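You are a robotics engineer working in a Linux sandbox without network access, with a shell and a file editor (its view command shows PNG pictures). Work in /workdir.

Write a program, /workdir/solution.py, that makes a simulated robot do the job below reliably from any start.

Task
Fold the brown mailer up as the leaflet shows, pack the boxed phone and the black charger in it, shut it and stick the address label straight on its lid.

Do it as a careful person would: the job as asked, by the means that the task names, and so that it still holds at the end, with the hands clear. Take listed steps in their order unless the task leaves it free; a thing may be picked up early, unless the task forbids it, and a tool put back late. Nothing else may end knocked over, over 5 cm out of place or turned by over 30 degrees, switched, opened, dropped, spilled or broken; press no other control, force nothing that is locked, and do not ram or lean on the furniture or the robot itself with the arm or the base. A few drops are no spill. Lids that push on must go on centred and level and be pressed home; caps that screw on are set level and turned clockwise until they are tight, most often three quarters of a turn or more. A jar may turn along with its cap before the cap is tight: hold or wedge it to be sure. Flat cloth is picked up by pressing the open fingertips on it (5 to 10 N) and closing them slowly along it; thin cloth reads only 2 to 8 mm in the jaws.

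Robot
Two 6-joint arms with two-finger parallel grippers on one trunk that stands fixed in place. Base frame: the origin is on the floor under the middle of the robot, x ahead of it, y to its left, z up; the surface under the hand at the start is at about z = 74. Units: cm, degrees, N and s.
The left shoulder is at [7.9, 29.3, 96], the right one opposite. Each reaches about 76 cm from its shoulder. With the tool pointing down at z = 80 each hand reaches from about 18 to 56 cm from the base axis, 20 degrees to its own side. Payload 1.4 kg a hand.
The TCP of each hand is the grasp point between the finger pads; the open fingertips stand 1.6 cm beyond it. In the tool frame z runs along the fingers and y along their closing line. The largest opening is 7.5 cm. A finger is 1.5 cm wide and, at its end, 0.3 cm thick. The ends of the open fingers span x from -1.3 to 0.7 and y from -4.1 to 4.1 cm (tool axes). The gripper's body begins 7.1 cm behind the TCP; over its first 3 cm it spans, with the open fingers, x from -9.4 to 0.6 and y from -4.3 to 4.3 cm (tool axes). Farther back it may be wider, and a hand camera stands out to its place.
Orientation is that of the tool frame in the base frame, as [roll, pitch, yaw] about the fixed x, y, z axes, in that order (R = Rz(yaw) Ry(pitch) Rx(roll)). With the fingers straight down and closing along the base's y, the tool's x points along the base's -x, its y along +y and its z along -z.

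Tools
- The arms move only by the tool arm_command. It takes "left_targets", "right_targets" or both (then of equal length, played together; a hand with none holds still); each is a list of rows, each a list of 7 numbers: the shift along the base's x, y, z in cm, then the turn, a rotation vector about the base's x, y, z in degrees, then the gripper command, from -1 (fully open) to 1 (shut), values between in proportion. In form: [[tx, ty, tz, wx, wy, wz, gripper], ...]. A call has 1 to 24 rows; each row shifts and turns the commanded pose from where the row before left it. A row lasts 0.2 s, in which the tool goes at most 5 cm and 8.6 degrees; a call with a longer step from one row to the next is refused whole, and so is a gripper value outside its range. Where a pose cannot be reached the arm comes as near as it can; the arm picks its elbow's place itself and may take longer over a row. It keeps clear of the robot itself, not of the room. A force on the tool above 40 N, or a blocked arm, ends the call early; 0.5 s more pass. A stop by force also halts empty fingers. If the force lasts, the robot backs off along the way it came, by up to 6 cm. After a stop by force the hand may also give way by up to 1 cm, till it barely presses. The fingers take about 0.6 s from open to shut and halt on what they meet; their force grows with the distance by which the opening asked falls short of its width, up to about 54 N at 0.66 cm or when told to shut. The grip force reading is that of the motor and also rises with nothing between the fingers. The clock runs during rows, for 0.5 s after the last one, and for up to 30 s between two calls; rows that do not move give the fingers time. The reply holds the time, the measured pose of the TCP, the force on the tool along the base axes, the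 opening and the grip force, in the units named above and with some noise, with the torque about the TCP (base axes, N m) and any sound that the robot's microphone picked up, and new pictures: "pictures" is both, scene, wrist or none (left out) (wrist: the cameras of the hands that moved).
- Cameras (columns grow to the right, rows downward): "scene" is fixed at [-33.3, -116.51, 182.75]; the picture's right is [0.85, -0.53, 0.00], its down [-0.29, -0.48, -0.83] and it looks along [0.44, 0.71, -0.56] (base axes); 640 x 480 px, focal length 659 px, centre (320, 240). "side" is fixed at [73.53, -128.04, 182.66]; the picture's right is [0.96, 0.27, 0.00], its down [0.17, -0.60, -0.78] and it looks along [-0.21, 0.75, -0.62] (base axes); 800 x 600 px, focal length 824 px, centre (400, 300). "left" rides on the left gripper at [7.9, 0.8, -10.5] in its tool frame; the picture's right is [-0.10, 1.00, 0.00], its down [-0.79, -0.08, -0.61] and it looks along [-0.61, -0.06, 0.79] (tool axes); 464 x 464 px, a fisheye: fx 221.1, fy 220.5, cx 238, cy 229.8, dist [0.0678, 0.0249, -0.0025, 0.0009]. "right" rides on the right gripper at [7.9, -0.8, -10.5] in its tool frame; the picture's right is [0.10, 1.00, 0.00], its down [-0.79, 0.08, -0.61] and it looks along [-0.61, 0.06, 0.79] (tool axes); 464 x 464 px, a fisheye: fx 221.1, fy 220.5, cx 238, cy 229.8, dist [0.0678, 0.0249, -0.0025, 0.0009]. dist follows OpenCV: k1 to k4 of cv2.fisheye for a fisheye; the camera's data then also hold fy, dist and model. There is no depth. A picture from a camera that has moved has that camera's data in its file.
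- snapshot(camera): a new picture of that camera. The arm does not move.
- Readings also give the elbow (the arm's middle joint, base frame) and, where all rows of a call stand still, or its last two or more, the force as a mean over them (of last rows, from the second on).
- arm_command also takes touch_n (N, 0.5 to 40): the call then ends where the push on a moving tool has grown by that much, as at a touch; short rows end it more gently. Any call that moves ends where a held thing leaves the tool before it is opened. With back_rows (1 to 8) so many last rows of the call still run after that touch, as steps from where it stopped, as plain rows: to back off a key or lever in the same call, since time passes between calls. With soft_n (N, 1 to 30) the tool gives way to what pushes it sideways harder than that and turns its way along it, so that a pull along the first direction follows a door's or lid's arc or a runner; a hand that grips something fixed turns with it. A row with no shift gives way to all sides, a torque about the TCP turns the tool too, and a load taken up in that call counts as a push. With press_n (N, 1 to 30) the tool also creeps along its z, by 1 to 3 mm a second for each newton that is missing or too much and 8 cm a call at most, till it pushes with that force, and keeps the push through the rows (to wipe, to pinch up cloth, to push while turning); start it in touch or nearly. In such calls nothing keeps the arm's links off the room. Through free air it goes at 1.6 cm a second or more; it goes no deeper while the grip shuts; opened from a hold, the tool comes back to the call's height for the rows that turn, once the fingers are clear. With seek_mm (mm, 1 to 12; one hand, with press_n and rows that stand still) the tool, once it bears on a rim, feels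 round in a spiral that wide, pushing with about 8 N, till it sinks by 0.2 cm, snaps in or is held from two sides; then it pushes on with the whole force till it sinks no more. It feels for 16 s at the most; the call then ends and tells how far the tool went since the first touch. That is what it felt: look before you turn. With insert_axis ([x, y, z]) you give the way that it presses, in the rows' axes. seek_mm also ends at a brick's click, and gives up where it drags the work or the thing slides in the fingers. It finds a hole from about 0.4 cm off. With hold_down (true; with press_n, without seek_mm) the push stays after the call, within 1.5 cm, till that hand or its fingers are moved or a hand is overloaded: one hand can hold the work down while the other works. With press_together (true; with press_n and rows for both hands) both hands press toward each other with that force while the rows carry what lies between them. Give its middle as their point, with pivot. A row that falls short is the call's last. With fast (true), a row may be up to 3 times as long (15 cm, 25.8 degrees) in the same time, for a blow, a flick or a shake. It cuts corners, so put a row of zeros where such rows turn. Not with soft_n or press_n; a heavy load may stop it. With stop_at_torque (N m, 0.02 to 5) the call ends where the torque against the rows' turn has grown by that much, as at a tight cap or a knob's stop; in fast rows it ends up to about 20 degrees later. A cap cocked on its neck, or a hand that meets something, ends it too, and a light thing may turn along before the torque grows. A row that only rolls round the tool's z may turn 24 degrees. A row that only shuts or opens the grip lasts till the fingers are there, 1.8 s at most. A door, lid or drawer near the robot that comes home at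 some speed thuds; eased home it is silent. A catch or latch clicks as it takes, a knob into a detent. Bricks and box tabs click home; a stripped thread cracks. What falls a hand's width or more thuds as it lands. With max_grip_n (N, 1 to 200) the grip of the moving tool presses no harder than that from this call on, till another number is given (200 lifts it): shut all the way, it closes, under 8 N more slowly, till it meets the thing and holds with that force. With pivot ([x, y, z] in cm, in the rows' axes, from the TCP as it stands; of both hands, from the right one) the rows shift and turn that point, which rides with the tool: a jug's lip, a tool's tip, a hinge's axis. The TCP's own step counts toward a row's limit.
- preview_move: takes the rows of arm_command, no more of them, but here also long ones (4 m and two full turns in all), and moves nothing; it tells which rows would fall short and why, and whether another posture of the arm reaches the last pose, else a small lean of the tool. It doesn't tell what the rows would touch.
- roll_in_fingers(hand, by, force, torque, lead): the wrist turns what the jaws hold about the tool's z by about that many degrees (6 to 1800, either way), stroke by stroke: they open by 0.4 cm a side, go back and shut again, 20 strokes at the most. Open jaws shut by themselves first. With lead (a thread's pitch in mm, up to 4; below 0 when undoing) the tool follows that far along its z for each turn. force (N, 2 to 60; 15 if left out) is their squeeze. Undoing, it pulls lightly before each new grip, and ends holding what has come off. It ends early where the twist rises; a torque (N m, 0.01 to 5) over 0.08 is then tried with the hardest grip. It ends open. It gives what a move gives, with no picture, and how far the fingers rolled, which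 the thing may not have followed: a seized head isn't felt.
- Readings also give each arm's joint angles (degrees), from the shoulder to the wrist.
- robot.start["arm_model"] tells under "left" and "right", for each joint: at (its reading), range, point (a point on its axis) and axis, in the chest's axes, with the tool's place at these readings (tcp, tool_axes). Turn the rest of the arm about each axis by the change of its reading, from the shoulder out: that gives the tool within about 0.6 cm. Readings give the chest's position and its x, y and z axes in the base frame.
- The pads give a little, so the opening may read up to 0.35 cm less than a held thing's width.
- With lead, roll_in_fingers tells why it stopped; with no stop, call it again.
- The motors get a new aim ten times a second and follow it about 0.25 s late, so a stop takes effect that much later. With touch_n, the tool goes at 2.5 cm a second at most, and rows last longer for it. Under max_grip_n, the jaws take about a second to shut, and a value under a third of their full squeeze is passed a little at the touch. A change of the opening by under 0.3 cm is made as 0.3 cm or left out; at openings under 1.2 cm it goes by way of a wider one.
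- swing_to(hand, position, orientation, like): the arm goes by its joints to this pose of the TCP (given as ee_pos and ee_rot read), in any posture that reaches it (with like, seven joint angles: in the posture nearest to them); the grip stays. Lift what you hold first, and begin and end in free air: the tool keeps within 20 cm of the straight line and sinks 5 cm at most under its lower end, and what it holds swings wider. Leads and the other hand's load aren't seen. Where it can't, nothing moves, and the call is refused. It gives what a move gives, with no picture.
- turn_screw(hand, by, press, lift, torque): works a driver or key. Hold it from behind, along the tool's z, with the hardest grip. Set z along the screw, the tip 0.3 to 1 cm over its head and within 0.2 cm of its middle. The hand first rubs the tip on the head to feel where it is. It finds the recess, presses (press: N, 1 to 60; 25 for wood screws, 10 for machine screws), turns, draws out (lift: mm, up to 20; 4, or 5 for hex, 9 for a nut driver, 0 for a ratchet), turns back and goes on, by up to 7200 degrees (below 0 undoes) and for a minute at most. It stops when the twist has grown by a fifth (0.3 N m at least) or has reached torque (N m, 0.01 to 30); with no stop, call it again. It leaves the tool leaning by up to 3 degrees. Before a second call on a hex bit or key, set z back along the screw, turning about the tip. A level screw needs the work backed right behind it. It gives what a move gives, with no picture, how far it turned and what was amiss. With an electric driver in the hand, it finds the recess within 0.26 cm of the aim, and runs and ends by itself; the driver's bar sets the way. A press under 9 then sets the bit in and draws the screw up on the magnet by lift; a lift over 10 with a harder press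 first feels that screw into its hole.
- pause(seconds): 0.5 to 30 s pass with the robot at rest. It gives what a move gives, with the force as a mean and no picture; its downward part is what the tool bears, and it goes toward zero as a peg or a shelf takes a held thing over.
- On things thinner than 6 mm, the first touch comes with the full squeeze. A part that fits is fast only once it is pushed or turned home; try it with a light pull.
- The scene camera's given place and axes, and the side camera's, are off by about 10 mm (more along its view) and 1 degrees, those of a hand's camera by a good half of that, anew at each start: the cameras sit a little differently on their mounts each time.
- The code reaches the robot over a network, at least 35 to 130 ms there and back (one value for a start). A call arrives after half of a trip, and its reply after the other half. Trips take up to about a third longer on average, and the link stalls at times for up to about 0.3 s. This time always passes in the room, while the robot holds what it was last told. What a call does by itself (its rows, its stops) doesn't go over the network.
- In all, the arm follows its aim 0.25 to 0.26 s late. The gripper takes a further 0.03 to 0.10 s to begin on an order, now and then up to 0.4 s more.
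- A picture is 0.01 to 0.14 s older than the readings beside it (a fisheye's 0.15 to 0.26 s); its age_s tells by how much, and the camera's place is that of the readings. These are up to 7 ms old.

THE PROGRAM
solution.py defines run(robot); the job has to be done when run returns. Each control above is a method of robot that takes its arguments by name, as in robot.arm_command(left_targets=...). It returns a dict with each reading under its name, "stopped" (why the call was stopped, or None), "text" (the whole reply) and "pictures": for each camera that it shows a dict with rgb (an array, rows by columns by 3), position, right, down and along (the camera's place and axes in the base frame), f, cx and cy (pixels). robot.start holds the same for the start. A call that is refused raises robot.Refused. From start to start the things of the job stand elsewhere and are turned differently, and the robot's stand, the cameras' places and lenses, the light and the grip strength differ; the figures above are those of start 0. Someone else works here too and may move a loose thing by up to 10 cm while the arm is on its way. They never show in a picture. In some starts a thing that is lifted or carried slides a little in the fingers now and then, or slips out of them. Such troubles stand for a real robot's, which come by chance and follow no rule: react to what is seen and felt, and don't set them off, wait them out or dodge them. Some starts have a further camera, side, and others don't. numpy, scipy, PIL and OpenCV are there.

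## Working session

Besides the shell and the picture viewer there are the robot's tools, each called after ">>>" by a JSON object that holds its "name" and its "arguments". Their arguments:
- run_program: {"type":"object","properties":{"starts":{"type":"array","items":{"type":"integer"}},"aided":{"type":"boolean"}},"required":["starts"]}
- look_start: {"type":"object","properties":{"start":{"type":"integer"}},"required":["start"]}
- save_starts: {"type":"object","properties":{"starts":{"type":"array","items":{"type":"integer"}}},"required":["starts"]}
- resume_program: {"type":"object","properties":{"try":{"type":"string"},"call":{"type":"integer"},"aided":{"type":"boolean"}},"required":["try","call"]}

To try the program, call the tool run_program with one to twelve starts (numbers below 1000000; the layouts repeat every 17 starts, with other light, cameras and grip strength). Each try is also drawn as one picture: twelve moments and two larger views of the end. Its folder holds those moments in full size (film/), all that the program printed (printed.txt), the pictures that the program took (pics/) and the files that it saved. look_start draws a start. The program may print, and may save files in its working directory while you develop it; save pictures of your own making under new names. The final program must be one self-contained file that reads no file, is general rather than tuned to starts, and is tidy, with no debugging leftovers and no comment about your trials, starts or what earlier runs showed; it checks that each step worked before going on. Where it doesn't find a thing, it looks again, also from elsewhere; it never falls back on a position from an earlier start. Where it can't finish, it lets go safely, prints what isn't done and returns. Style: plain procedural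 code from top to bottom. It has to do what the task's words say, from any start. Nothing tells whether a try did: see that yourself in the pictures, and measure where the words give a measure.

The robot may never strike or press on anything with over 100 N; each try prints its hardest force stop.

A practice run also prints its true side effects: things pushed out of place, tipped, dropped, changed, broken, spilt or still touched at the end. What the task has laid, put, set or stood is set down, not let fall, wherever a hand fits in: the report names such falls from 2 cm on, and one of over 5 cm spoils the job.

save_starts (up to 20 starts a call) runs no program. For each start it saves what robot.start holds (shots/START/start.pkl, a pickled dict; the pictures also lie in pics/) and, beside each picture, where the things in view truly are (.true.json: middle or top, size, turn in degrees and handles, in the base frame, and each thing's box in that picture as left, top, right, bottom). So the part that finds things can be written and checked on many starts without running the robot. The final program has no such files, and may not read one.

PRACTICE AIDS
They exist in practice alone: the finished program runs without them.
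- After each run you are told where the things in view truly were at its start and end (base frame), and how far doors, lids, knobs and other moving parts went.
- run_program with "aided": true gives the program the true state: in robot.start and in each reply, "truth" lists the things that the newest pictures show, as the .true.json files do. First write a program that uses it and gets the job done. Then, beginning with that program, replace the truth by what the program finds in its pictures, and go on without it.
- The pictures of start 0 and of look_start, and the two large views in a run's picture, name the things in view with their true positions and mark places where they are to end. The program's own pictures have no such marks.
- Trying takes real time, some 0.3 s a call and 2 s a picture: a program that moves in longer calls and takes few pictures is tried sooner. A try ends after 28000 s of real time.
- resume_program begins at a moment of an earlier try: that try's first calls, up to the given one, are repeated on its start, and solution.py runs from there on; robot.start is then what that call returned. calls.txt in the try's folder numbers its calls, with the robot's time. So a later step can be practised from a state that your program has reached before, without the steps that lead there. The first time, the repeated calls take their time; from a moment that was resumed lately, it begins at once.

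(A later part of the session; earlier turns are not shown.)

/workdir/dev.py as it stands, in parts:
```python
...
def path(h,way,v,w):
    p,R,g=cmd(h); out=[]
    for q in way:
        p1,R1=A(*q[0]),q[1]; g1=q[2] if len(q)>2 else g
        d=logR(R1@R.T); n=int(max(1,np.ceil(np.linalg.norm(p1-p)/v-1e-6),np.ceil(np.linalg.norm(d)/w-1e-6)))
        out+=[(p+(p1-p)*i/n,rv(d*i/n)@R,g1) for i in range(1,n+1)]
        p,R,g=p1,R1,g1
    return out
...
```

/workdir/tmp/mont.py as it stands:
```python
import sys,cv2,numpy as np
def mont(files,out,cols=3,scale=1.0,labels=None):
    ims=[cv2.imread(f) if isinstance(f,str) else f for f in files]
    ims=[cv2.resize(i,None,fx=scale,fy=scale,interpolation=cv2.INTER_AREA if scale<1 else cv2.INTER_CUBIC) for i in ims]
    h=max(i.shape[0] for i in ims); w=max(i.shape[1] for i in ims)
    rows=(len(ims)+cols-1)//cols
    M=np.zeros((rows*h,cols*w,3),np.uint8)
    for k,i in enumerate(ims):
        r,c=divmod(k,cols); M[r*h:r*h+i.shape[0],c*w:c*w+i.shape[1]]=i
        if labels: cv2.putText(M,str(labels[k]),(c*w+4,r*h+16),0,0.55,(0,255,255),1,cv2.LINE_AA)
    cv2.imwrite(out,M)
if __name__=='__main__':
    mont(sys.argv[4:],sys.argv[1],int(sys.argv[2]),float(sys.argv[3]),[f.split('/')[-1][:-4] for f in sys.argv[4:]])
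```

```bash
cd /workdir; cat steps.py lib.py
```

```text
from lib import *
def lift_edge(h,u,v0,L,fw,amax=50,F=8):
    """friction-lift the edge of a flat panel hinged at v0, length L"""
    E=lambda r,z,a,F=None:T(h,(u,v0+r,z),Z(fw,a),w=5,f=O,F=F)
    land(h,E(L+1.4,0,15)); go(h,E(L+1.4,0,15,(0,0,-4)),v=1,hold=1)
    go(h,[E(L,0,15,(0,-2,-4)),E(L,0,15,(0,-F,-3))],v=1,hold=1); print('edge',tip(h,O))
    way=[]
    for a in np.linspace(0,amax,5)[1:]:
        c,n=cs(a); way.append(E(L*c,L*n+.7,15-a*.4,(0,-F*c,-F*n*.7)))
    go(h,way,v=5,w=8.5)
    go(h,[E(L+2,L,20),E(L+1.2,1,20)],v=3)
def front_start(h):
    hold(OT[h],(-2.5,.5,.3),Z(5,30),N=15)
    lift_edge(h,-8.6,9.53,5.07,-12); snap('side','rest')
    E=lambda r,z,a,F=None,w=5,fw=-12:T(h,(-8.6,9.53+r,z),Z(fw,a),w=w,f=O,F=F)
    way=[E(6.3,0,20,(0,0,-3)),E(4,0,20,(0,-3,-2)),E(3.3,1.0,20,(0,-2,0))]
    for a,r in ((40,3.3),(60,2.8),(75,2.4)):
        c,n=cs(a); way.append(E(r*c+.15,r*n+.15,20-a*.07,(0,-1.5*n,1.5*c),fw=-12+a*.16))
    go(h,way,v=1.5,hold=1)
    c,n=cs(75)
    def W(a,w=0,f=None):
        Q=Ry(a); P=A(-5.42,0,.15)+Q@A(-3.6,9.53+2.2*c,2.2*n)
        return T(h,P,Q@A(*Z(0,15)),x=Q@A(-1,0,0),w=w,f=f)
    go(h,[W(0,w,O) for w in (4,3,2,1)],hold=1,max_grip_n=25); go(h,W(0),hold=4)
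    go(h,[W(a) for a in (10,20,30,40)],hold=1); snap('side')
    grip(h,G(4),n=3,max_grip_n=200); up(h,7); snap('side','released')
def front_push(h,v=3.5):
    E=lambda u,z,F=None,fw=12:dict(P=(u,v,z+.3),z=Z(fw,28),x=O,w=6,f=FR,F=F)
    p,R=meas(h); go(h,[(p+A(0,3,3),R,G(6)),hover(T(h,**E(-13.8,.4)),9),T(h,**E(-13.8,.4,fw=18))],v=4,w=8,hold=1)
    track(h,[E(-12.6,.2,fw=18),E(-11.5,.3,(1,0,0),18),E(-10.7,1.3,(2,0,1),18),E(-9.5,2.6,(3,0,1),16),E(-8,3.6,(3,0,1)),E(-6.5,4.2,(4,0,0)),E(-5,4.4,(4,0,0))],say='push'); snap('side')
    go(h,[T(h,**E(-8,5)),T(h,**E(-12,5))],v=2); snap('side','rest')
def front_flat(h,v=3.5):
    g=OT[h]; up(g,3); s.v['dz'][g]=0; hold(g,(2.4,.5,.3),Z(5,30),N=15)
    E=lambda u,z,F=None,fw=12:dict(P=(u,v,z+.3),z=Z(fw,28),x=O,w=6,f=FR,F=F)
    go(h,T(h,**E(-12,2.5)),v=2)
    track(h,[E(-10,2.5),E(-8,3.6,(3,0,0)),E(-6,4.4,(4,0,0)),E(-4.2,4.4,(4,0,-1)),E(-2.6,3.6,(3,0,-3)),E(-1.4,2.2,(2,0,-5)),E(-1,.7,(0,0,-7)),E(-1,.6,(0,0,-9))],say='flat'); snap('side')
    go(h,[T(h,**E(*a)) for a in ((-1,.9),(-2,3),(-4,5),(-7.5,6),(-9,10))],v=2); snap('side','released')
    up(g,9); park(); look('end')
def arc(h,pose,angle,a1,F=2.,step=14,Fmax=14,n=24,say='arc'):
    """push a panel round its crease; pose(a,F) gives the command, angle() the measured progress"""
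    a=angle()
    for i in range(n):
        go(h,pose(min(a+step,a1),F,a),v=1.2); b=angle()
        print(f"#{s.v['n']} {say} a {b:.0f} F {F:.1f}",tip(h,s.v.get('f')),A(*s.last[h+'_contact_force']).round(0),tip(OT[h],m=SG[h]),s.last.get('sound',''))
        if b>a1-4: break
        F=float(np.clip(F+(step-(b-a))*.2,1,Fmax)); a=b
    return F
def front_flat(h,v=3.5):
    g=OT[h]; up(g,3); s.v['dz'][g]=0; hold(g,(3.2,.5,.3),Z(5,30),N=13); s.v['f']=FR
    E=lambda u,z,F=None,fw=12:T(h,(u,v,z+.3),Z(fw,28),x=O,w=6,f=FR,F=F)
    def pose(a,F,a0):
        c,n=cs(a); c0,n0=cs(a0); return E(-5.42-4.9*c,.15+4.9*n,(F*n0,0,F*c0),fw=12-max(a-90,0)*.1)
    def angle():
        t=tip(h,FR); return np.degrees(np.arctan2(t[2]-.45,-5.42-t[0]))
    go(h,[E(-12,2.5),E(-10,2.5),E(-8.5,3.6,(2,0,0))],v=2)
    arc(h,pose,angle,135); snap('side'); arc(h,pose,angle,170,F=7,n=8)
    go(h,E(-.6,.6,(0,0,-11),4),v=1,hold=1); snap('side','flat')
    go(h,[E(*a) for a in ((-1,.9),(-2,3),(-4,5),(-7.5,6),(-9,10))],v=2); snap('side','released')
    up(g,9); park(); look('end')
def backpose(h,a,lean,F=None,w=0,hh=3.4,l=2.6,inw=0):
    c,n=cs(a); return T(h,(5.42+hh*c-l*n,9.53,.15+hh*n+l*c),Z(lean,inw),w=w,F=F)
def back_set(h,l0=1,l1=55):
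    go(h,hover(backpose(h,0,l0+8,w=4),6),v=5,w=8); go(h,backpose(h,0,l0,w=4),hold=1)
    grip(h,1,n=5,max_grip_n=30,say='grip')
    go(h,[backpose(h,a,l0+a,(0,0,-3)) for a in np.linspace(0,l1-l0,9)],hold=2,say='up'); snap('side')
    a=(l1-l0)*.35; go(h,[backpose(h,b,l0+b,(0,0,-1)) for b in np.linspace(l1-l0,a,5)],hold=1)
    grip(h,G(4),n=3,max_grip_n=200); up(h,8); look('released')
def front_chord(h,v=3.5):
    g=OT[h]; hold(g,(8,-.5,.3),Z(8,24),N=13); snap('side','tipped')
    E=lambda u,z,F=None,fw=15:dict(P=(u,v,z+.3),z=Z(fw,28),x=O,w=6,f=FR,F=F)
    go(h,[hover(T(h,**E(-13.8,1)),12),T(h,**E(-13.8,1))],v=4,w=8,hold=1)
    for a in (E(-11.5,1),E(-10.7,2.5),E(-9.6,5),E(-8.5,4.6,(3,0,-1),8),E(-7,3.8,(3,0,-2),0),E(-5.5,3.5,(4,0,-2),0)):
        go(h,T(h,**a),v=1); print(tip(h,FR),s.last[h+'_contact_force']); snap('side')
    go(h,[T(h,**E(-8,5)),T(h,**E(-12,7))],v=2); snap('side','rest')
def front_over(h,v=3.5):
    g=OT[h]; s.v['f']=None
    E=lambda u,z,F=None,fw=20:T(h,(u,v,z+.3),Z(fw,28),x=(-.1,1,0),F=F)
    go(h,[hover(E(-12.8,1.3,fw=3),12),E(-12.8,1.3,fw=3)],v=4,w=8); go(h,E(-10,1.5),v=1.5,hold=1); snap('side','under')
    t=lambda F=None:T(g,(2.6,.5,.3),Z(5,28),F=F)
    go(g,[hover(t(),12),hover(t(),2.5)],v=4,w=8,hold=1); go(g,[t(),t((0,0,-15))],v=.8,hold=1); snap('side','pressed')
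    def pose(a,F,a0):
        c,n=cs(a); c0,n0=cs(a0); return E(-5.42-4.7*c-.4*n,.15+4.7*n-.4*c,(F*n0,0,F*c0),fw=20-max(a-45,0)*.15)
    def angle():
        t=tip(h); return np.degrees(np.arctan2(t[2]-.45,-5.42-t[0]))+5
    arc(h,pose,angle,90); snap('side'); arc(h,pose,angle,135,F=3); snap('side'); arc(h,pose,angle,170,F=5,n=6)
    go(h,E(-.8,.6,(0,0,-11),2),v=1,hold=1); snap('side','flat')
    go(h,[E(*a,fw=8) for a in ((-1,.9),(-2,3),(-4,5),(-7.5,6),(-9,10))],v=2); snap('side','released')
    up(g,9); park(); look('end')
def front_over(h,v=3.5):
    g=OT[h]; s.v['f']=FR
    E=lambda u,z,F=None,fw=20:T(h,(u,v,z+.3),Z(fw,28),x=(-.1,1,0),w=6,f=FR,F=F)
    go(h,[hover(E(-13,3.2,fw=18),8),E(-13,3.2,fw=18)],v=3,w=8); snap('side','down'); go(h,[E(-11.3,3),E(-10,2.3)],v=1,hold=1); snap('side','under'); print(tip(h,FR))
    t=lambda F=None:T(g,(2.6,.5,.3),Z(5,28),F=F)
    go(g,[hover(t(),12),hover(t(),2.5)],v=4,w=8,hold=1); go(g,[t(),t((0,0,-4))],v=.8,hold=1); snap('side','pressed'); print(tip(h,FR),tip(g))
    go(g,t((0,0,-13)),v=.8,hold=1); snap('side','pressed'); print(tip(h,FR),tip(g))
    def pose(a,F,a0):
        c,n=cs(a); c0,n0=cs(a0); return E(-5.42-4.7*c-.3*n,.15+4.7*n-.3*c,(F*n0,0,F*c0),fw=20-max(a-45,0)*.15)
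    def angle():
        t=tip(h,FR); return np.degrees(np.arctan2(t[2]-.45,-5.42-t[0]))+4
    arc(h,pose,angle,90); snap('side'); arc(h,pose,angle,135,F=3); snap('side'); arc(h,pose,angle,170,F=5,n=6)
    go(h,E(-.8,.6,(0,0,-11),2),v=1,hold=1); snap('side','flat')
    go(h,[E(*a,fw=8) for a in ((-1,.9),(-2,3),(-4,5),(-7.5,6),(-9,10))],v=2); snap('side','released')
    up(g,9); park(); look('end')
def front_ear(h,z0=3.4):
    g=OT[h]; t=lambda F=None:T(g,(-.5,3,.3),Z(15,12),F=F)
    go(g,[hover(t(),12),hover(t(),2.5)],v=4,w=8,hold=1); go(g,[t(),t((0,0,-4)),t((0,0,-14))],v=.8,hold=1); look('held')
    def B(a,w,r=3.3,c=.6,F=0):
        co,n=cs(a); u=-5.42+r*n-c*co; v=9.53+r*co+c*n
        return T(h,(u,v,z0),Z(0,0),x=I,w=w,f=BK,F=A(co,-n,0)*F)
    go(h,[hover(B(-70,0),9),B(-70,0)],v=4,w=8,hold=1); snap('side','ready')
    go(h,[B(a,0,c=1,F=1.5) for a in (-40,-20,0,20,40,60)],v=1,hold=1); snap('side','60'); print(tip(h,BK))
    go(h,[B(65,w,c=1,F=1.5) for w in (2,4,6,7)]+[B(a,w,c=.8,F=1.5) for a,w in ((80,7),(100,7),(120,6))],v=1,hold=1); snap('side','120'); print(tip(h,BK))
    go(h,[B(a,w,c=.3,F=1) for a,w in ((135,4.5),(150,3),(165,2))],v=.7,hold=1); snap('side','165'); print(tip(h,BK))
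    go(h,T(h,(-5.25,6.2,z0),Z(0,0),x=I,w=0),v=.5,hold=4,say='pinch'); snap('side','pinched')
    go(h,[B(a,w,c=.3) for a,w in ((165,2),(140,4),(120,6))],v=1); go(h,hover(B(110,6.5),7),v=2); snap('side','free')
    up(g,9); park()
def front_ear(h,z0=3.4):
    g=OT[h]; t=lambda F=None:T(g,(-.5,3,.3),Z(15,12),F=F)
    go(g,[hover(t(),12),hover(t(),2.5)],v=4,w=8,hold=1); go(g,[t(),t((0,0,-4)),t((0,0,-14))],v=.8,hold=1); look('held')
    def B(a,w,r=3.3,F=0):
        co,n=cs(a); u=-5.42+r*n-.9*max(co,0)-.2*min(co,0); v=9.53+r*co+1.8*max(n,0)**2
        return T(h,(u,v,z0),Z(-5*max(co,0),22),x=(0,1,0),w=w,f=BK,F=A(co,-n,0)*F)
    go(h,[hover(B(-70,0),9),B(-70,0)],v=4,w=8,hold=1); snap('side','ready')
    go(h,[B(a,0,F=2) for a in (-40,-20,0,20,40,60)],v=1,hold=1); snap('side','60'); print(tip(h,BK))
    go(h,[B(65,w,F=2) for w in (2,4,6,7)]+[B(a,w,F=2) for a,w in ((80,7),(100,7),(120,6))],v=1,hold=1); snap('side','120'); print(tip(h,BK))
    go(h,[B(a,w,F=1) for a,w in ((135,4.5),(150,3),(165,2))],v=.7,hold=1); snap('side','165'); print(tip(h,BK))
    go(h,T(h,(-5.25,6.2,z0),Z(0,22),x=O,w=0),v=.5,hold=4,say='pinch'); snap('side','pinched')
    go(h,[B(a,w) for a,w in ((165,2),(140,4),(120,6))],v=1); go(h,hover(B(110,6.5),7),v=2); snap('side','free')
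    up(g,9); park()
def front_ear(h,z0=3.4,b=8):
    g=OT[h]; t=lambda F=None:T(g,(-.5,13,.3),Z(12,8),F=F)
    go(g,[hover(t(),12),hover(t(),2.5)],v=4,w=8,hold=1); go(g,[t(),t((0,0,-4)),t((0,0,-12))],v=.8,hold=1); look('held')
    Q=Ry(-b); o=A(-5.42,9.53,.15)
    def P(a,w,at=None,r=3.9):
        co,n=cs(a); ct,nt=cs(a if at is None else at)
        return T(h,o+Q@A(r*n,r*co,z0),Q@A(0,0,-1),x=Q@A(-nt,-ct,0),w=w,f=A(-ct,nt,0))
    go(h,[hover(P(-62,7.5,35,3.6),9),P(-62,7.5,35,3.6)],v=4,w=8,hold=1); snap('side','ready')
    go(h,[P(a,w,35,3.6) for a,w in ((-45,7),(-30,6),(-15,5),(0,4),(8,3),(15,2),(25,1),(35,.5))],v=1,hold=1,max_grip_n=25); go(h,P(35,0),hold=3,say='grip'); snap('side','grip')
    go(h,[P(a,0) for a in range(50,101,10)],w=8,hold=1,say='100'); snap('side','100')
    go(h,[P(a,0) for a in range(110,151,10)],w=8,hold=1,say='150'); snap('side','150')
    go(h,[P(a,0) for a in range(140,89,-10)],w=8); go(h,P(90,3),hold=1,max_grip_n=200); go(h,hover(P(90,3),6)); snap('side','rest')
    def B(a,w,r=3.3,F=0):
        co,n=cs(a); u=-5.42+r*n-.9*max(co,0)-.2*min(co,0); v=9.53+r*co+1.8*max(n,0)**2
        return T(h,(u,v,z0),Z(0,22),x=(0,1,0),w=w,f=BK,F=A(co,-n,0)*F)
    go(h,[hover(B(65,7),7),B(65,7)],v=3,w=8); snap('side','ready')
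    go(h,[B(a,w,F=1) for a,w in ((80,7),(100,7),(120,6),(135,4.5),(150,3),(165,2))],v=.8,hold=1); snap('side','165'); print(tip(h,BK))
    go(h,T(h,(-5.25,6.2,z0),Z(0,22),x=O,w=0),v=.5,hold=4,say='pinch'); snap('side','pinched')
    go(h,[B(a,w) for a,w in ((165,2),(140,4),(120,6),(90,7))],v=1); go(h,hover(B(80,7),7),v=2); snap('side','free')
    up(g,9); park()
def press(g,P,z,N=12,m=None):
    t=lambda F=None:T(g,P,z,F=F,m=m)
    go(g,[hover(t(),12),hover(t(),3)],v=4,w=8,hold=1); go(g,[t(),t((0,0,-4)),t((0,0,-N))],v=.8,hold=1)
def back_up(h,a0=18,a1=85,l0=-4,l1=38):
    g=OT[h]; press(g,(-.5,13,.3),Z(12,8),14); look('held')
    bp=lambda a,lean,F=None,w=0:backpose(h,a,lean,F,w,hh=3.2,l=3.3)
    go(h,hover(bp(a0,l0+8,w=4),6),v=5,w=8); go(h,bp(a0,l0,w=4),hold=1)
    grip(h,1,n=5,max_grip_n=20,say='grip')
    way=[bp(a,l0+a-a0,(0,0,-2)) for a in np.linspace(a0,a0+l1-l0,7)]
    go(h,way,hold=1,say='turned'); snap('side'); print(tip(h))
    way=[]
    for a in np.linspace(a0+l1-l0,a1,5):
        c,n=cs(a+46); way.append(bp(a,l1,(-5*n,0,5*c-3)))
    go(h,way,hold=1,v=1,say='pivot'); snap('side'); print(tip(h))
    go(h,bp(a1,l1,(0,0,-6)),hold=3,max_grip_n=200,v=1); up(g,9); snap('side','alone'); print(tip(h))
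    s.v['bp']=(a1,l1)
def back_up(h,a1=86,mid=48):
    g=OT[h]; o,Q=frame()
    bp=lambda h,a,lean,F=None,w=0:backpose(h,a,lean,F,w,hh=3.3,l=3.)
    go(g,hover(bp(g,0,8,w=4),6),v=5,w=8); go(g,bp(g,0,-2,w=4),hold=1)
    grip(g,1,n=5,max_grip_n=200,say='grip')
    go(g,[bp(g,a,a-2,(0,0,-3)) for a in np.linspace(0,mid+2,8)],hold=1,say='turned'); look('mid')
    l0=38-(a1-mid)
    go(h,hover(bp(h,mid,l0+8,w=4),6),v=5,w=8); go(h,bp(h,mid,l0,w=4),hold=1); grip(h,1,n=5,max_grip_n=200,say='grip')
    grip(g,G(4),n=3); p,R=meas(g); go(g,(p-R[:,2]*7+UP*2,R,G(4))); park(g)
    go(h,[bp(h,a,l0+a-mid,(0,0,-3)) for a in np.linspace(mid,a1+3,7)],hold=1,say='turned'); look('up'); print(tip(h))
def turn(h,P,w,n=4,t=(0,0,0),m=None):
    """commands turning hand h about mailer point P by rotation vector w (mailer frame, left-hand form)"""
    o,Q=frame(); m=SG[h] if m is None else m; M=A(1,m,1); c=o+Q@(A(*P)*M); w=Q@(A(*w)*M*m); p,R,g=cmd(h)
    return [(c+rv(w*k)@(p-c)+Q@(A(*t)*M)*k,rv(w*k)@R,g) for k in np.linspace(0,1,n+1)[1:]]
def side_up(h,u=-1.):
    g=OT[h]; keep=tuple(cmd(g))
    go(g,turn(g,(0,9.85,0),(-6,0,0)),hold=1); snap('side','rolled')
    E=lambda v,z,F=None,lam=20:T(h,(u,v,z),Z(15,lam),w=6,f=O,F=F)
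    go(h,[hover(E(25.3,2.2),10),E(25.3,2.2)],v=4,w=8); go(h,E(22.6,1.6),v=1,hold=1); snap('side','under')
    way=[]
    for a in (20,30,40):
        c,n=cs(a); way.append(E(9.85+12*c+.3*n,12*n-.3*c,(0,-1.5*n,1.5*c)))
    move(**{h:way,g:keep},v=1.2,hold=1); snap('side','40')
    way=[]
    for a in range(50,111,10):
        c,n=cs(a); way.append(E(9.85+11.3*c+.3*n,11.3*n-.3*c,(0,-1.5*n,1.5*c)))
    go(h,way,v=1.5,hold=1); snap('side','110')
    go(h,[E(12,11.5),E(17,10),E(21,11),E(22,18)],v=2.5); look('rest')
def side_roll(h,u=-1.5):
    def B(psi,lam,w,F=3.,r=4.3,c0=(9.5,6.65)):
        c,n=cs(psi); return T(h,(u,c0[0]+r*c+.45*n,c0[1]+r*n-.45*c),Z(22/cs(lam)[0]**.8,lam),w=w,f=I,F=A(0,-n,c)*F)
    go(h,[hover(B(50,45,2,0,c0=(17.5,4.5)),6),B(50,45,2,0,c0=(17.5,4.5))],v=4,w=8,hold=1)
    go(h,[B(70,48,4,1,c0=(14.5,5.3)),B(85,52,6,1,c0=(12,6.3)),B(100,55,7,2),B(120,55,7),B(135,52,7)],v=1.2,hold=1); snap('side','135'); print(tip(h,I))
    go(h,[B(150,46,6.7),B(165,40,6.4),B(180,32,6)],v=1,hold=1); snap('side','180'); print(tip(h,I))
    go(h,[B(195,24,5.6,2),B(210,16,5,1),B(225,10,4.2,1)],v=1,hold=1); snap('side','225'); print(tip(h,I))
    go(h,[B(240,5,3.2,0),B(255,0,2.2,0),B(270,0,1.2,0)],v=.7,hold=1,say='270'); snap('side','270')
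    grip(h,1,n=4,say='pinch'); snap('side','pinched')
def side_roll(h,u=-1.5):
    def B(psi,lam,w,F=3.,r=4.3,c0=(9.5,6.65)):
        c,n=cs(psi); return T(h,(u,c0[0]+r*c+.45*n,c0[1]+r*n-.45*c),Z(22/cs(lam)[0]**.8,lam),w=w,f=I,F=A(0,-n,c)*F)
    go(h,[hover(B(50,45,2,0,c0=(17.5,4.5)),6),B(50,45,2,0,c0=(17.5,4.5))],v=4,w=8,hold=1)
    go(h,[B(70,48,4,1,c0=(14.5,5.3)),B(85,52,6,1,c0=(12,6.3)),B(100,55,7,2),B(120,55,7),B(135,52,7),B(150,46,6.7),B(165,40,6.4),B(180,32,6)],v=1.2,hold=1); snap('side','180'); print(tip(h,I))
    go(h,[B(195,24,5.6,2),B(210,16,5,1),B(225,10,4.2,1),B(240,5,3.4,0)],v=1,hold=1); snap('side','240'); print(tip(h,I))
    P=lambda z,w,v,F=None:T(h,(u,v,z),Z(22,0),w=w,F=F)
    go(h,P(1.1,3.2,8.7),v=.5,hold=1); go(h,[P(1.1,2.2,9.1),P(1.1,0,9.5)],v=.5,hold=4,say='pinch'); snap('side'); print(tip(h))
    P0=tip(h); grip(h,1,n=4,max_grip_n=10)
    for N in (8,16,20,24):
        r=go(h,T(h,P0,Z(22,0),F=(0,0,-N)),v=1,hold=1,say=str(N))
        if r.get('heard'): break
    go(h,T(h,tip(h),Z(22,0)),v=1); snap('side','home')
def wall_hold(h):
    P=lambda w,F=None:T(h,(-1.5,9.53,3.6),Z(22,0),w=w,F=F)
    go(h,[hover(P(4),7),P(4)],hold=1,max_grip_n=200); go(h,P(0),hold=4); go(h,P(0,(0,0,-4)),hold=1,v=1)
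def let_go(h):
    grip(h,G(4),n=3,max_grip_n=200); p,R=meas(h); go(h,(p-R[:,2]*7+UP*2,R,G(4)))
def pack(h,name,wid,hh,z0,lam=12,fw=6,v=0):
    t=s.v['truth'][name]; c=A(*t['centre']); yaw=(t['yaw']+60)%180-60; print(t)
    R=Rz(yaw)@tool(Z(lam,0),(-1,0,0)); P=A(c[0],c[1],74.35); p=P-R[:,2]*1.6
    go(h,[(p+UP*9,R,-1)],v=5,w=8); go(h,(p,R,-1),hold=1); go(h,(p,R,1),hold=4,max_grip_n=25,say='grip'); go(h,(p+UP*13,R,1),v=3)
    E=lambda z,w=0:T(h,(-.3,v,z),Z(fw,lam),x=O,w=w)
    go(h,[hover(E(z0+.4),12)],v=5,w=8,hold=1); snap(h); go(h,E(z0+.4),v=1.5,hold=1,say='in'); snap(h); print(tip(h))
    go(h,E(z0+.4,wid+.8),hold=3,max_grip_n=200); go(h,hover(E(z0+.4,wid+.8),12),v=2); look('packed'); print(s.v['truth'][name])
def away(h):
    go(h,T(h,(-2,32,20),Z(10,0),w=7.5),v=5,w=8.5)
def pack(h,name,wid,hh,z0,lam=12,fw=8,v=0):
    t=s.v['truth'][name]; c=A(*t['centre']); yaw=(t['yaw']+60)%180-60; print(t)
    R=Rz(yaw)@tool(Z(lam,0),(-1,0,0)); P=A(c[0],c[1],74.35); p=P-R[:,2]*1.6
    go(h,[(p+UP*9,R,-1)],v=5,w=8); go(h,(p,R,-1),hold=1); go(h,(p,R,1),hold=4,max_grip_n=25,say='grip'); go(h,(p+UP*13,R,1),v=3)
    E=lambda z,w=0,u=-.5,v=v:T(h,(u,v,z),Z(fw,lam),x=O,w=w)
    go(h,[E(13,u=-4,v=24),E(11,u=-4),E(9,u=-1)],v=5,w=8,hold=1); snap(h); go(h,E(z0+.4),v=1.5,hold=1,say='in'); snap(h); print(tip(h))
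    go(h,E(z0+.4,wid+.8),hold=3,max_grip_n=200); go(h,[E(9,wid+.8,u=-1),E(12,wid+.8,u=-4),E(13,u=-4,v=24,w=7.5)],v=3); look('packed'); print(s.v['truth'][name])
def pack(h,name,wid,hh,z0,lam=8,fw=0,v=0):
    t=s.v['truth'][name]; c=A(*t['centre']); yaw=(t['yaw']+60)%180-60
    R=Rz(yaw)@tool(Z(lam,0),(-1,0,0)); P=A(c[0],c[1],74.2); p=P-R[:,2]*1.6
    go(h,[(p+UP*9,R,-1)],v=5,w=8); go(h,(p,R,-1),hold=1); go(h,(p,R,1),hold=4,max_grip_n=200,say='grip'); go(h,(p+UP*2.5,R,1),v=1.5)
    E=lambda z,w=0,u=0,v=v:T(h,(u,v,z),Z(fw,lam),x=O,w=w)
    go(h,[E(3,u=-2,v=22),E(10,u=-2,v=21),E(9.5,u=-2),E(8.5)],v=3,w=8,hold=1); snap(h); go(h,E(z0+.2),v=1.5,hold=1,say='in'); snap(h); print(tip(h))
    go(h,E(z0+.2,wid+.5),hold=3); go(h,[E(9,wid+.5),E(12,wid+.5,u=-3),E(13,u=-4,v=24,w=7.5)],v=3); look('packed'); print(s.v['truth'][name])
HU,HZ=5.42,6.65
def flap_pose(h,fold,phi,w=0,P=0,lam=30,v=4.8,sd=2.8):
    """pinch on the flap with the lid folded by fold and the flap by phi"""
    Q1=Ry(-fold); Q2=Ry(-fold-phi); c,n=cs(lam)
    return T(h,A(HU,v,HZ)+Q1@A(0,0,10.5)+Q2@A(0,0,sd),Q2@A(0,-n,-c),x=O,w=w,F=Q1@A(0,0,-P))
def flap_hold(g):
    go(g,[flap_pose(g,-1.5,5,5,v=v) for v in (22,4.8)],v=4,w=8,hold=1); grip(g,1,n=5,max_grip_n=200); go(g,flap_pose(g,-1.5,5,0,4),v=1,hold=1,say='flap')
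def flap_leave(g):
    grip(g,G(4),n=3); go(g,flap_pose(g,-1.5,5,4,v=22),v=4)
def wing(h,z0=12.5,lam=58):
    def W(a,w,F=0,r=3.7,c=.7):
        co,n=cs(a); return T(h,(HU+.2-r*n+c*co,8.63+r*co+c*n,z0),Z(0,lam),x=O,w=w,f=FR,F=A(-co,-n,0)*F)
    t=W(0,2,c=2.5); far=W(0,2,r=10,c=2.5)
    go(h,[hover(far,6),far,t],v=4,w=8,hold=1); snap('side','ready')
    go(h,[W(a,w,F) for a,w,F in ((0,2,0),(20,3,1.5),(40,5,2),(60,6.5,2.5),(80,7,2.5),(100,7,3))],v=1,hold=1); snap('side','100'); print(tip(h,FR),tip(OT[h]))
    go(h,[W(a,w,F) for a,w,F in ((120,6,3),(135,4.5,2),(150,3,1),(165,2,0))],v=.8,hold=1); snap('side','165'); print(tip(h,FR),tip(OT[h]))
    go(h,T(h,(HU,5,z0),Z(0,lam),x=O,w=0),v=.5,hold=4,say='pinch'); snap('side','pinched')
    go(h,[W(a,w) for a,w in ((165,2),(140,4.5),(120,6.5),(90,7.5),(70,7.5))]+[W(60,7.5,r=9)],v=1.5); snap('side','free')
def flap_fold(h,back=40,phi=115):
    go(h,[flap_pose(h,-back*k,phi*k,0,4) for k in np.linspace(0,1,13)[1:]],w=8,hold=1,say='folded'); snap('side','folded')
    go(h,[flap_pose(h,-back+(back-5)*k,phi+(55-phi)*k,0,4-3*k) for k in np.linspace(0,1,7)[1:]],w=8,hold=1); snap('side','back')
    grip(h,G(4),n=3); p,R=meas(h); go(h,(p-R[:,2]*5,R,G(4))); look('rest')
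def D(psi,lam):
    c,n=cs(psi); cl,nl=cs(lam); return n,-c*nl,-c*cl
def backstop(g):
    B=lambda u,v,z,a=-14:T(g,(u,v,z),D(a,48),x=O)
    go(g,[B(8,22,14,0),B(8,14,6,-8),B(7.5,2,3.5),B(6,2,3.5)],v=3,w=8,hold=1,say='stop')
def tuck(h,sd=3.3,phi0=51):
    def C(fold,phi,N,fw,off=.3):
        Q1=Ry(-fold); Q2=Ry(-fold-phi)
        return T(h,A(HU,-2,HZ)+Q1@A(0,0,10.5)+Q2@A(off,0,sd),D(fw,40),x=O,F=Q2@A(-N,0,0))
    t=C(0,phi0,0,15,2); go(h,[(t[0]+A(-3,-6,4),)+t[1:],t],v=3,w=8,hold=1); snap('side','ready')
    for way in (((0,phi0,0,15),(15,phi0+8,1,18),(30,phi0+18,1.5,25)),((42,80,2.5,35),(48,95,3.5,45)),((50,105,4,50),(50,114,4.5,55)),((58,114,4.5,55),(68,112,4,55))):
        go(h,[C(*a) for a in way],v=1,hold=1); snap('side',str(way[-1])); print(tip(h),tip(OT[h]))
    p,R=meas(h); go(h,(p-R[:,2]*5,R,1),v=2); snap('side','free')
def tuck(h):
    def C(fold,phi,fw,w,sd=4,N=1.,off=.3):
        Q1=Ry(-fold); Q2=Ry(-fold-phi)
        return T(h,A(HU,-1,HZ)+Q1@A(0,0,10.5)+Q2@A(off,0,sd),D(fw,30),x=O,w=w,f=FR,F=Q2@A(-N,0,0)+Q1@A(-N,0,0))
    t=C(0,52,8,6,N=0,off=2); go(h,[(t[0]+A(-3,-6,3),)+t[1:],t],v=3,w=8,hold=1); snap('side','ready')
    for way in (((0,55,8,6,3.5,0),(10,75,8,6,3.5,.3),(20,92,8,6,3.5,.5)),((28,98,14,5),(36,102,22,4.2),(44,108,35,4)),((50,114,45,4),),((58,114,52,3.9),(65,112,55,3.7)),((72,106,55,2.6,3),(78,100,50,1.5,1.8))):
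        go(h,[C(*a) for a in way],v=1,hold=1); snap('side',str(way[-1])); print(tip(h,FR),tip(OT[h]))
    p,R=meas(h); go(h,(p-R[:,2]*3+UP*4,R,1),v=2); snap('side','free')
def shut(h):
    P=lambda z,F=None:T(h,(-3.5,0,z),D(10,25),x=O,F=F)
    go(h,P(13),hold=1); go(h,[P(6.8),P(6.8,(0,0,-5))],v=1,hold=1); snap('side','pressed'); go(h,P(14),v=2); snap('side','free')
def tuck(h,lam=22):
    def C(fold,phi,fw,w,sd=4.2,N=1.5,off=.3):
        Q1=Ry(-fold); Q2=Ry(-fold-phi)
        return T(h,A(HU,0,HZ)+Q1@A(0,0,10.5)+Q2@A(off,0,sd),D(fw,lam),x=O,w=w,f=FR,F=(0,0,-N))
    t=C(0,52,12,7,N=0,off=1.5); go(h,[(t[0]+A(-3,-6,1),)+t[1:],t],v=3,w=8,hold=1); snap('side','ready')
    for way in (((0,60,10,7,4.4,0),(2,80,7,7,4.2,.3),(6,102,4,6.5,4.2,.5)),((18,108,4,4.8),(32,114,6,4.6)),((46,120,12,4.4),),((56,120,18,4.4),(63,118,24,4.4)),((72,106,30,4.4,2.6),(80,100,30,4,1.3))):
        go(h,[C(*a) for a in way],v=1,hold=1); snap('side',str(way[-1])); print(tip(h,FR))
    up(h,7); snap('side','free')
def lid_home(h,lam=22):
    def C(fold,fw,w,r=6.4,N=1.5):
        c,n=cs(fold); return T(h,(HU-r*n+.3*c,0,HZ+r*c+.3*n),D(fw,lam),x=O,w=w,f=BK,F=(0,0,-N))
    go(h,[C(65,22,5.5),C(67,18,7.5)],v=1,hold=1); snap('side','open')
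    go(h,[C(75,14,7.5,7),C(83,10,7.5,7.5,2),C(90,8,7.5,8,3)],v=.7,hold=1,say='90'); snap('side','90')
    go(h,C(90,8,7.5,8,9),v=.7,hold=2,say='press'); snap('side','press')
    go(h,[C(90,8,7.5,8,1),C(70,8,7.5,8,0),C(40,8,7.5,10,0)],v=.7,hold=1); snap('side','free')
    s.robot.pause(seconds=10); snap('side','later')
def label_pose(h,c,Q,pitch,az,w,depth=1.4,dz=0,du=0,side=-1,back=0):
    R=Q@Ry(pitch)@Rz(az)@tool((1,0,0),(0,side,0)); P=c+Q@A(-4.6+depth+du,-2.,dz)
    return P-R[:,2]*(1.6+back),R,G(w)
def label_pick(h='left',pitch=35,az=15):
    L=s.v['truth']['address label']; c=A(*L['centre']); Q=Rz(L['yaw']+90)
    P=lambda w,p=pitch,**k:label_pose(h,c,Q,p,az,w,**{'dz':.3,**k})
    go(h,[hover(P(4),7)],v=5,w=8,hold=1); snap(h); go(h,[P(4,du=-2.5,dz=3),P(4,du=-2.5),P(4)],v=1.5,hold=2,say='in'); snap(h); snap('side')
    go(h,P(0),hold=4,say='pinch'); snap(h); print(s.v['truth']['address label'])
    go(h,P(0,dz=2,du=.3),v=.7,hold=1,say='2'); snap('side'); print(s.v['truth']['address label'])
    go(h,P(0,dz=5,du=1),v=.7,hold=1,say='5'); snap('side'); print(s.v['truth']['address label'])
    go(h,P(0,dz=10,du=2),v=.7,hold=1,say='10'); snap('side'); snap(h); print(s.v['truth']['address label'])
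def FF(h,t,F):
    p,R,g=t; r=R[:,2]*1.6; F=A(*F); q,e=s.arm[h].ik(p,R,qof(h)); J=s.arm[h].jac(q); p,R=s.arm[h].fk(q+np.degrees((J.T@np.r_[F,np.cross(r,F)])/100/K))[:2]
    return p,R,g
def lab():
    t=s.v['truth']['address label']; f=s.v['truth'].get('label feeder',{}); print('   L',t['centre'],t['yaw'],t['tilt'],t['foot_top_z'],'feeder',f.get('centre'))
from dev import *
SG={'left':1,'right':-1}; OT={'left':'right','right':'left'}
UP=A(0,0,1); K=A(70,70,80,13,11,11)
def frame(): return s.v['M']
def setM(M=None): s.v['M']=M or mailer(); s.v['dz']={}; save()
def look(say='',cam='side'):
    snap(cam,say); setM()
def qof(h): return np.array(s.last[h+'_joint angles'])[[0,1,3,4,5,6]]
def T(h,P,z,x=(-1,0,0),w=0,f=None,F=None,m=None):
    """fingertip point P (mailer frame, left-hand form), tool direction z, camera side x, opening w, finger toward f, force F"""
    o,Q=frame(); Q=Q*A(1,SG[h] if m is None else m,1)
    R=tool(Q@A(*z),Q@A(*x)); y=0
    if f is not None: y=np.sign(R[:,1]@(Q@A(*f)))*w/2
    r=R@A(0,y,1.6); p=o+Q@A(*P)-r+UP*s.v.setdefault('dz',{}).get(h,0)
    q,e=s.arm[h].ik(p,R,qof(h))
    if e>.2: print('!! unreachable',h,A(*P),round(e,1),q.round(0))
    if F is not None:
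        F=Q@A(*F); J=s.arm[h].jac(q); d=J@((J.T@np.r_[F,np.cross(r,F)])/100/K)
        p=p+d[:3]; R=rv(np.degrees(d[3:]))@R
    return p,R,G(w)
def Z(fwd=0,inw=0):
    return np.tan(np.radians(fwd)),-np.tan(np.radians(inw)),-1
def go(h,x,**k): return move(**{h:x},**k)
def up(h,d=6,**k):
    p,R=meas(h); return go(h,(p+UP*d,R,cmd(h)[2]),v=4,**k)
def hover(t,d): return (t[0]+UP*d,)+tuple(t[1:])
def tip(h,f=None,m=None):
    p,R=meas(h); o,Q=frame(); Q=Q*A(1,SG[h] if m is None else m,1); y=0
    if f is not None: y=np.sign(R[:,1]@(Q@A(*f)))*s.last[h+'_gripper_width']/2
    return Q.T@(p+R@A(0,y,1.6)-o-UP*s.v.setdefault('dz',{}).get(h,0))
def cs(a): return np.cos(np.radians(a)),np.sin(np.radians(a))
def drag(goal):
    look('drag'); o,Q=frame(); y0=logR(Q)[2]; P=(-1,13,0.3); z=Z(12,0)
    move(**{h:hover(T(h,P,z),3) for h in H},v=5,w=8,hold=1)
    move(**{h:T(h,P,z,F=(0,0,-6)) for h in H},v=1,hold=1)
    way={h:[] for h in H}
    for k in np.linspace(0,1,5)[1:]:
        setM((o+(goal-o)*k,Rz(y0*(1-k))))
        for h in H: way[h].append(T(h,P,z,F=(0,0,-6)))
    move(**way,v=2,hold=1)
    for it in range(3):
        e={h:(T(h,P,z)[0]-meas(h)[0])*A(1,1,0) for h in H}; print(e)
        if max(np.linalg.norm(x) for x in e.values())<.4: break
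        move(**{h:(cmd(h)[0]+e[h],)+tuple(cmd(h)[1:]) for h in H},v=1,hold=1)
    move(**{h:[T(h,P,z,F=(0,0,-6)),hover(T(h,P,z),4)] for h in H},v=2)
    look('after')
def land(h,t,above=3):
    go(h,hover(t,above),v=5,w=8,hold=1); free=None
    for d in (.9,.4,-.1,-.5,-.9,-1.3,-1.7):
        go(h,hover(t,d),v=.8); lag=meas(h)[0][2]-cmd(h)[0][2]
        if free is None: free=min(lag,.6)
        if lag>free+.3: break
    e=meas(h)[0]-t[0]; s.v['dz'][h]=s.v['dz'].get(h,0)+e[2]; save()
    print(f"#{s.v['n']} land",h[0],'d',d,'free',round(free,2),'err',e,'F',s.last[h+'_contact_force'])
def hold(h,P,z,N=12,x=(-1,0,0),m=None):
    land(h,T(h,P,z,x,m=m)); go(h,T(h,P,z,x,F=(0,0,-N),m=m),v=1,hold=1,say='hold')
O=(0,1,0); I=(0,-1,0); FR=(-1,0,0); BK=(1,0,0)
def park(*hs):
    way={}
    for h in hs or H:
        p,R=meas(h); t=T(h,(-2,20,16),Z(10,15),w=7.5)
        way[h]=[(A(p[0],p[1],max(p[2],88)),R,cmd(h)[2]),t]
    move(**way,v=5,w=8.5)
def preview(**way):
    n=max(map(len,way.values())); a={}
    for h in way:
        p,R,g=cmd(h); rows=[]
        for p1,R1,g1 in way[h]+[way[h][-1]]*(n-len(way[h])):
            rows.append([*map(float,p1-p),*map(float,logR(R1@R.T)),float(g1)]); p,R=p1,R1
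        a[h+'_targets']=rows
    r=s.robot.preview_move(**a); s.v['n']+=1
    m=re.findall(r'row (\d+): ([^;]*);',r['text'])
    return (int(m[0][0]),m[0][1][-16:]) if m else None
def track(h,way,gain=.7,cap=3.,say=None,v=1.2,**k):
    """way: list of dicts for T; one call each, with the lag fed back"""
    dp=np.zeros(3); dw=np.zeros(3)
    for a in way:
        p,R,g=T(h,**a); go(h,(p+dp,rv(dw)@R,g),v=v,**k)
        p0,R0,_=T(h,**{**a,'F':None}); pm,Rm=meas(h)
        if say: print(f"#{s.v['n']} {say}",A(*a['P']),'tip',tip(h,a.get('f')),'dp',dp.round(1),'F',A(*s.last[h+'_contact_force']).round(0),'other',tip(OT[h],m=SG[h]),s.last.get('sound',''))
        dp+=gain*(p0-pm); dw+=gain*logR(R0@Rm.T)
        dp*=min(1,cap/np.linalg.norm(dp)); dw*=min(1,3*cap/np.linalg.norm(dw))

BALLS=np.array([[x,y*k,z,r] for x,y,z,r in [[0,0,-.7,1.4],[9.3,0,-12.2,2.1],[-7.8,2.6,-8.2,3],[-.8,2.2,-7.1,2.9],[-3.3,0,-13.3,3.8],[-3.1,0,-18,3.5],[-8.1,0,-12.1,2.7]] for k in (1,-1)])
def platform(p,R,g=1):
    q=p+BALLS[:,:3]@R.T; dx=q[:,0]-15.1; dz=q[:,2]-86
    return float((np.hypot(np.maximum(dx,0),np.maximum(dz,0))+np.minimum(np.maximum(dx,dz),0)-BALLS[:,3]).min())
```

```bash
cd /workdir; cat > solution.py <<'E'
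import sys; sys.path.insert(0,'/workdir')
import harness
def run(robot): harness.run(robot, until=5)
E
cat tmp/rv.py tmp/v.py; ls runs | tail -5
```

```text
# replay recorded views: for n,step,where,hand,view,mailer,truth in views(run)
import sys,pickle,glob,time; sys.path[:0]=['/workdir/src','/workdir','/workdir/tmp']
from harness import *
from mont import mont
def rdir(run): return sorted(glob.glob(f'/workdir/runs/{run}*'))[0]
def state(run,index=None):
    marks=pickle.load(open(rdir(run)+'/marks.pkl','rb')); st,T=pickle.loads(marks[max(marks) if index is None else index][2]); vars(S).update(st); return T
def records(run):
    f=open(rdir(run)+'/views.pkl','rb')
    try:
        while 1: yield pickle.load(f)
    except EOFError: return
def view_of(rec):
    n,step,wh,hand,pic,reading,err,mailer,T=rec
    S.reading=reading; S.error=err; S.robot=SimpleNamespace(snapshot=lambda camera:{'pictures':{hand:pic}}); v=photograph(hand); v.rgb=pic['rgb']; v.n=n; return v
def draw(v,m,col=(0,255,255),k=2):
    im=cv2.resize(v.rgb[...,::-1],None,fx=k,fy=k,interpolation=cv2.INTER_CUBIC)
    _,p,h,_=placed_edges(m.origin,m.axes,m.folds,v.position)
    for a,b in zip(project(v,p-h*.5),project(v,p+h*.5)): cv2.line(im,((a+.5)*k).astype(int),((b+.5)*k).astype(int),col,1)
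    return im[::-1,::-1].copy()
# usage: v.py run cam cols scale [from to] [crop x0 y0 x1 y1]
import glob,cv2,sys,os
sys.path.insert(0,'/workdir/tmp')
from mont import mont
a=sys.argv
d=glob.glob(f'/workdir/runs/{a[1]}*')[0]
fs=sorted((f for c in a[2].split(',') for f in glob.glob(f'{d}/pics/*{c}.png')),key=lambda f:int(os.path.basename(f).split('_')[0]))
fs=[f for f in fs if not os.path.basename(f).startswith('000')]
if len(a)>6: fs=fs[int(a[5]):int(a[6])]
ims=[]
for f in fs:
    i=cv2.imread(f)
    if i.shape[0]==464: i=i[::-1,::-1].copy()
    if len(a)>7: x0,y0,x1,y1=map(int,a[7:11]); i=i[y0:y1,x0:x1]
    ims.append(i)
print(len(fs)); mont(ims,'/workdir/tmp/a.png',int(a[3]),float(a[4]),[os.path.basename(f)[:-4] for f in fs])
081_start34
081_start36
081_start37
081_start39
082_start34
```

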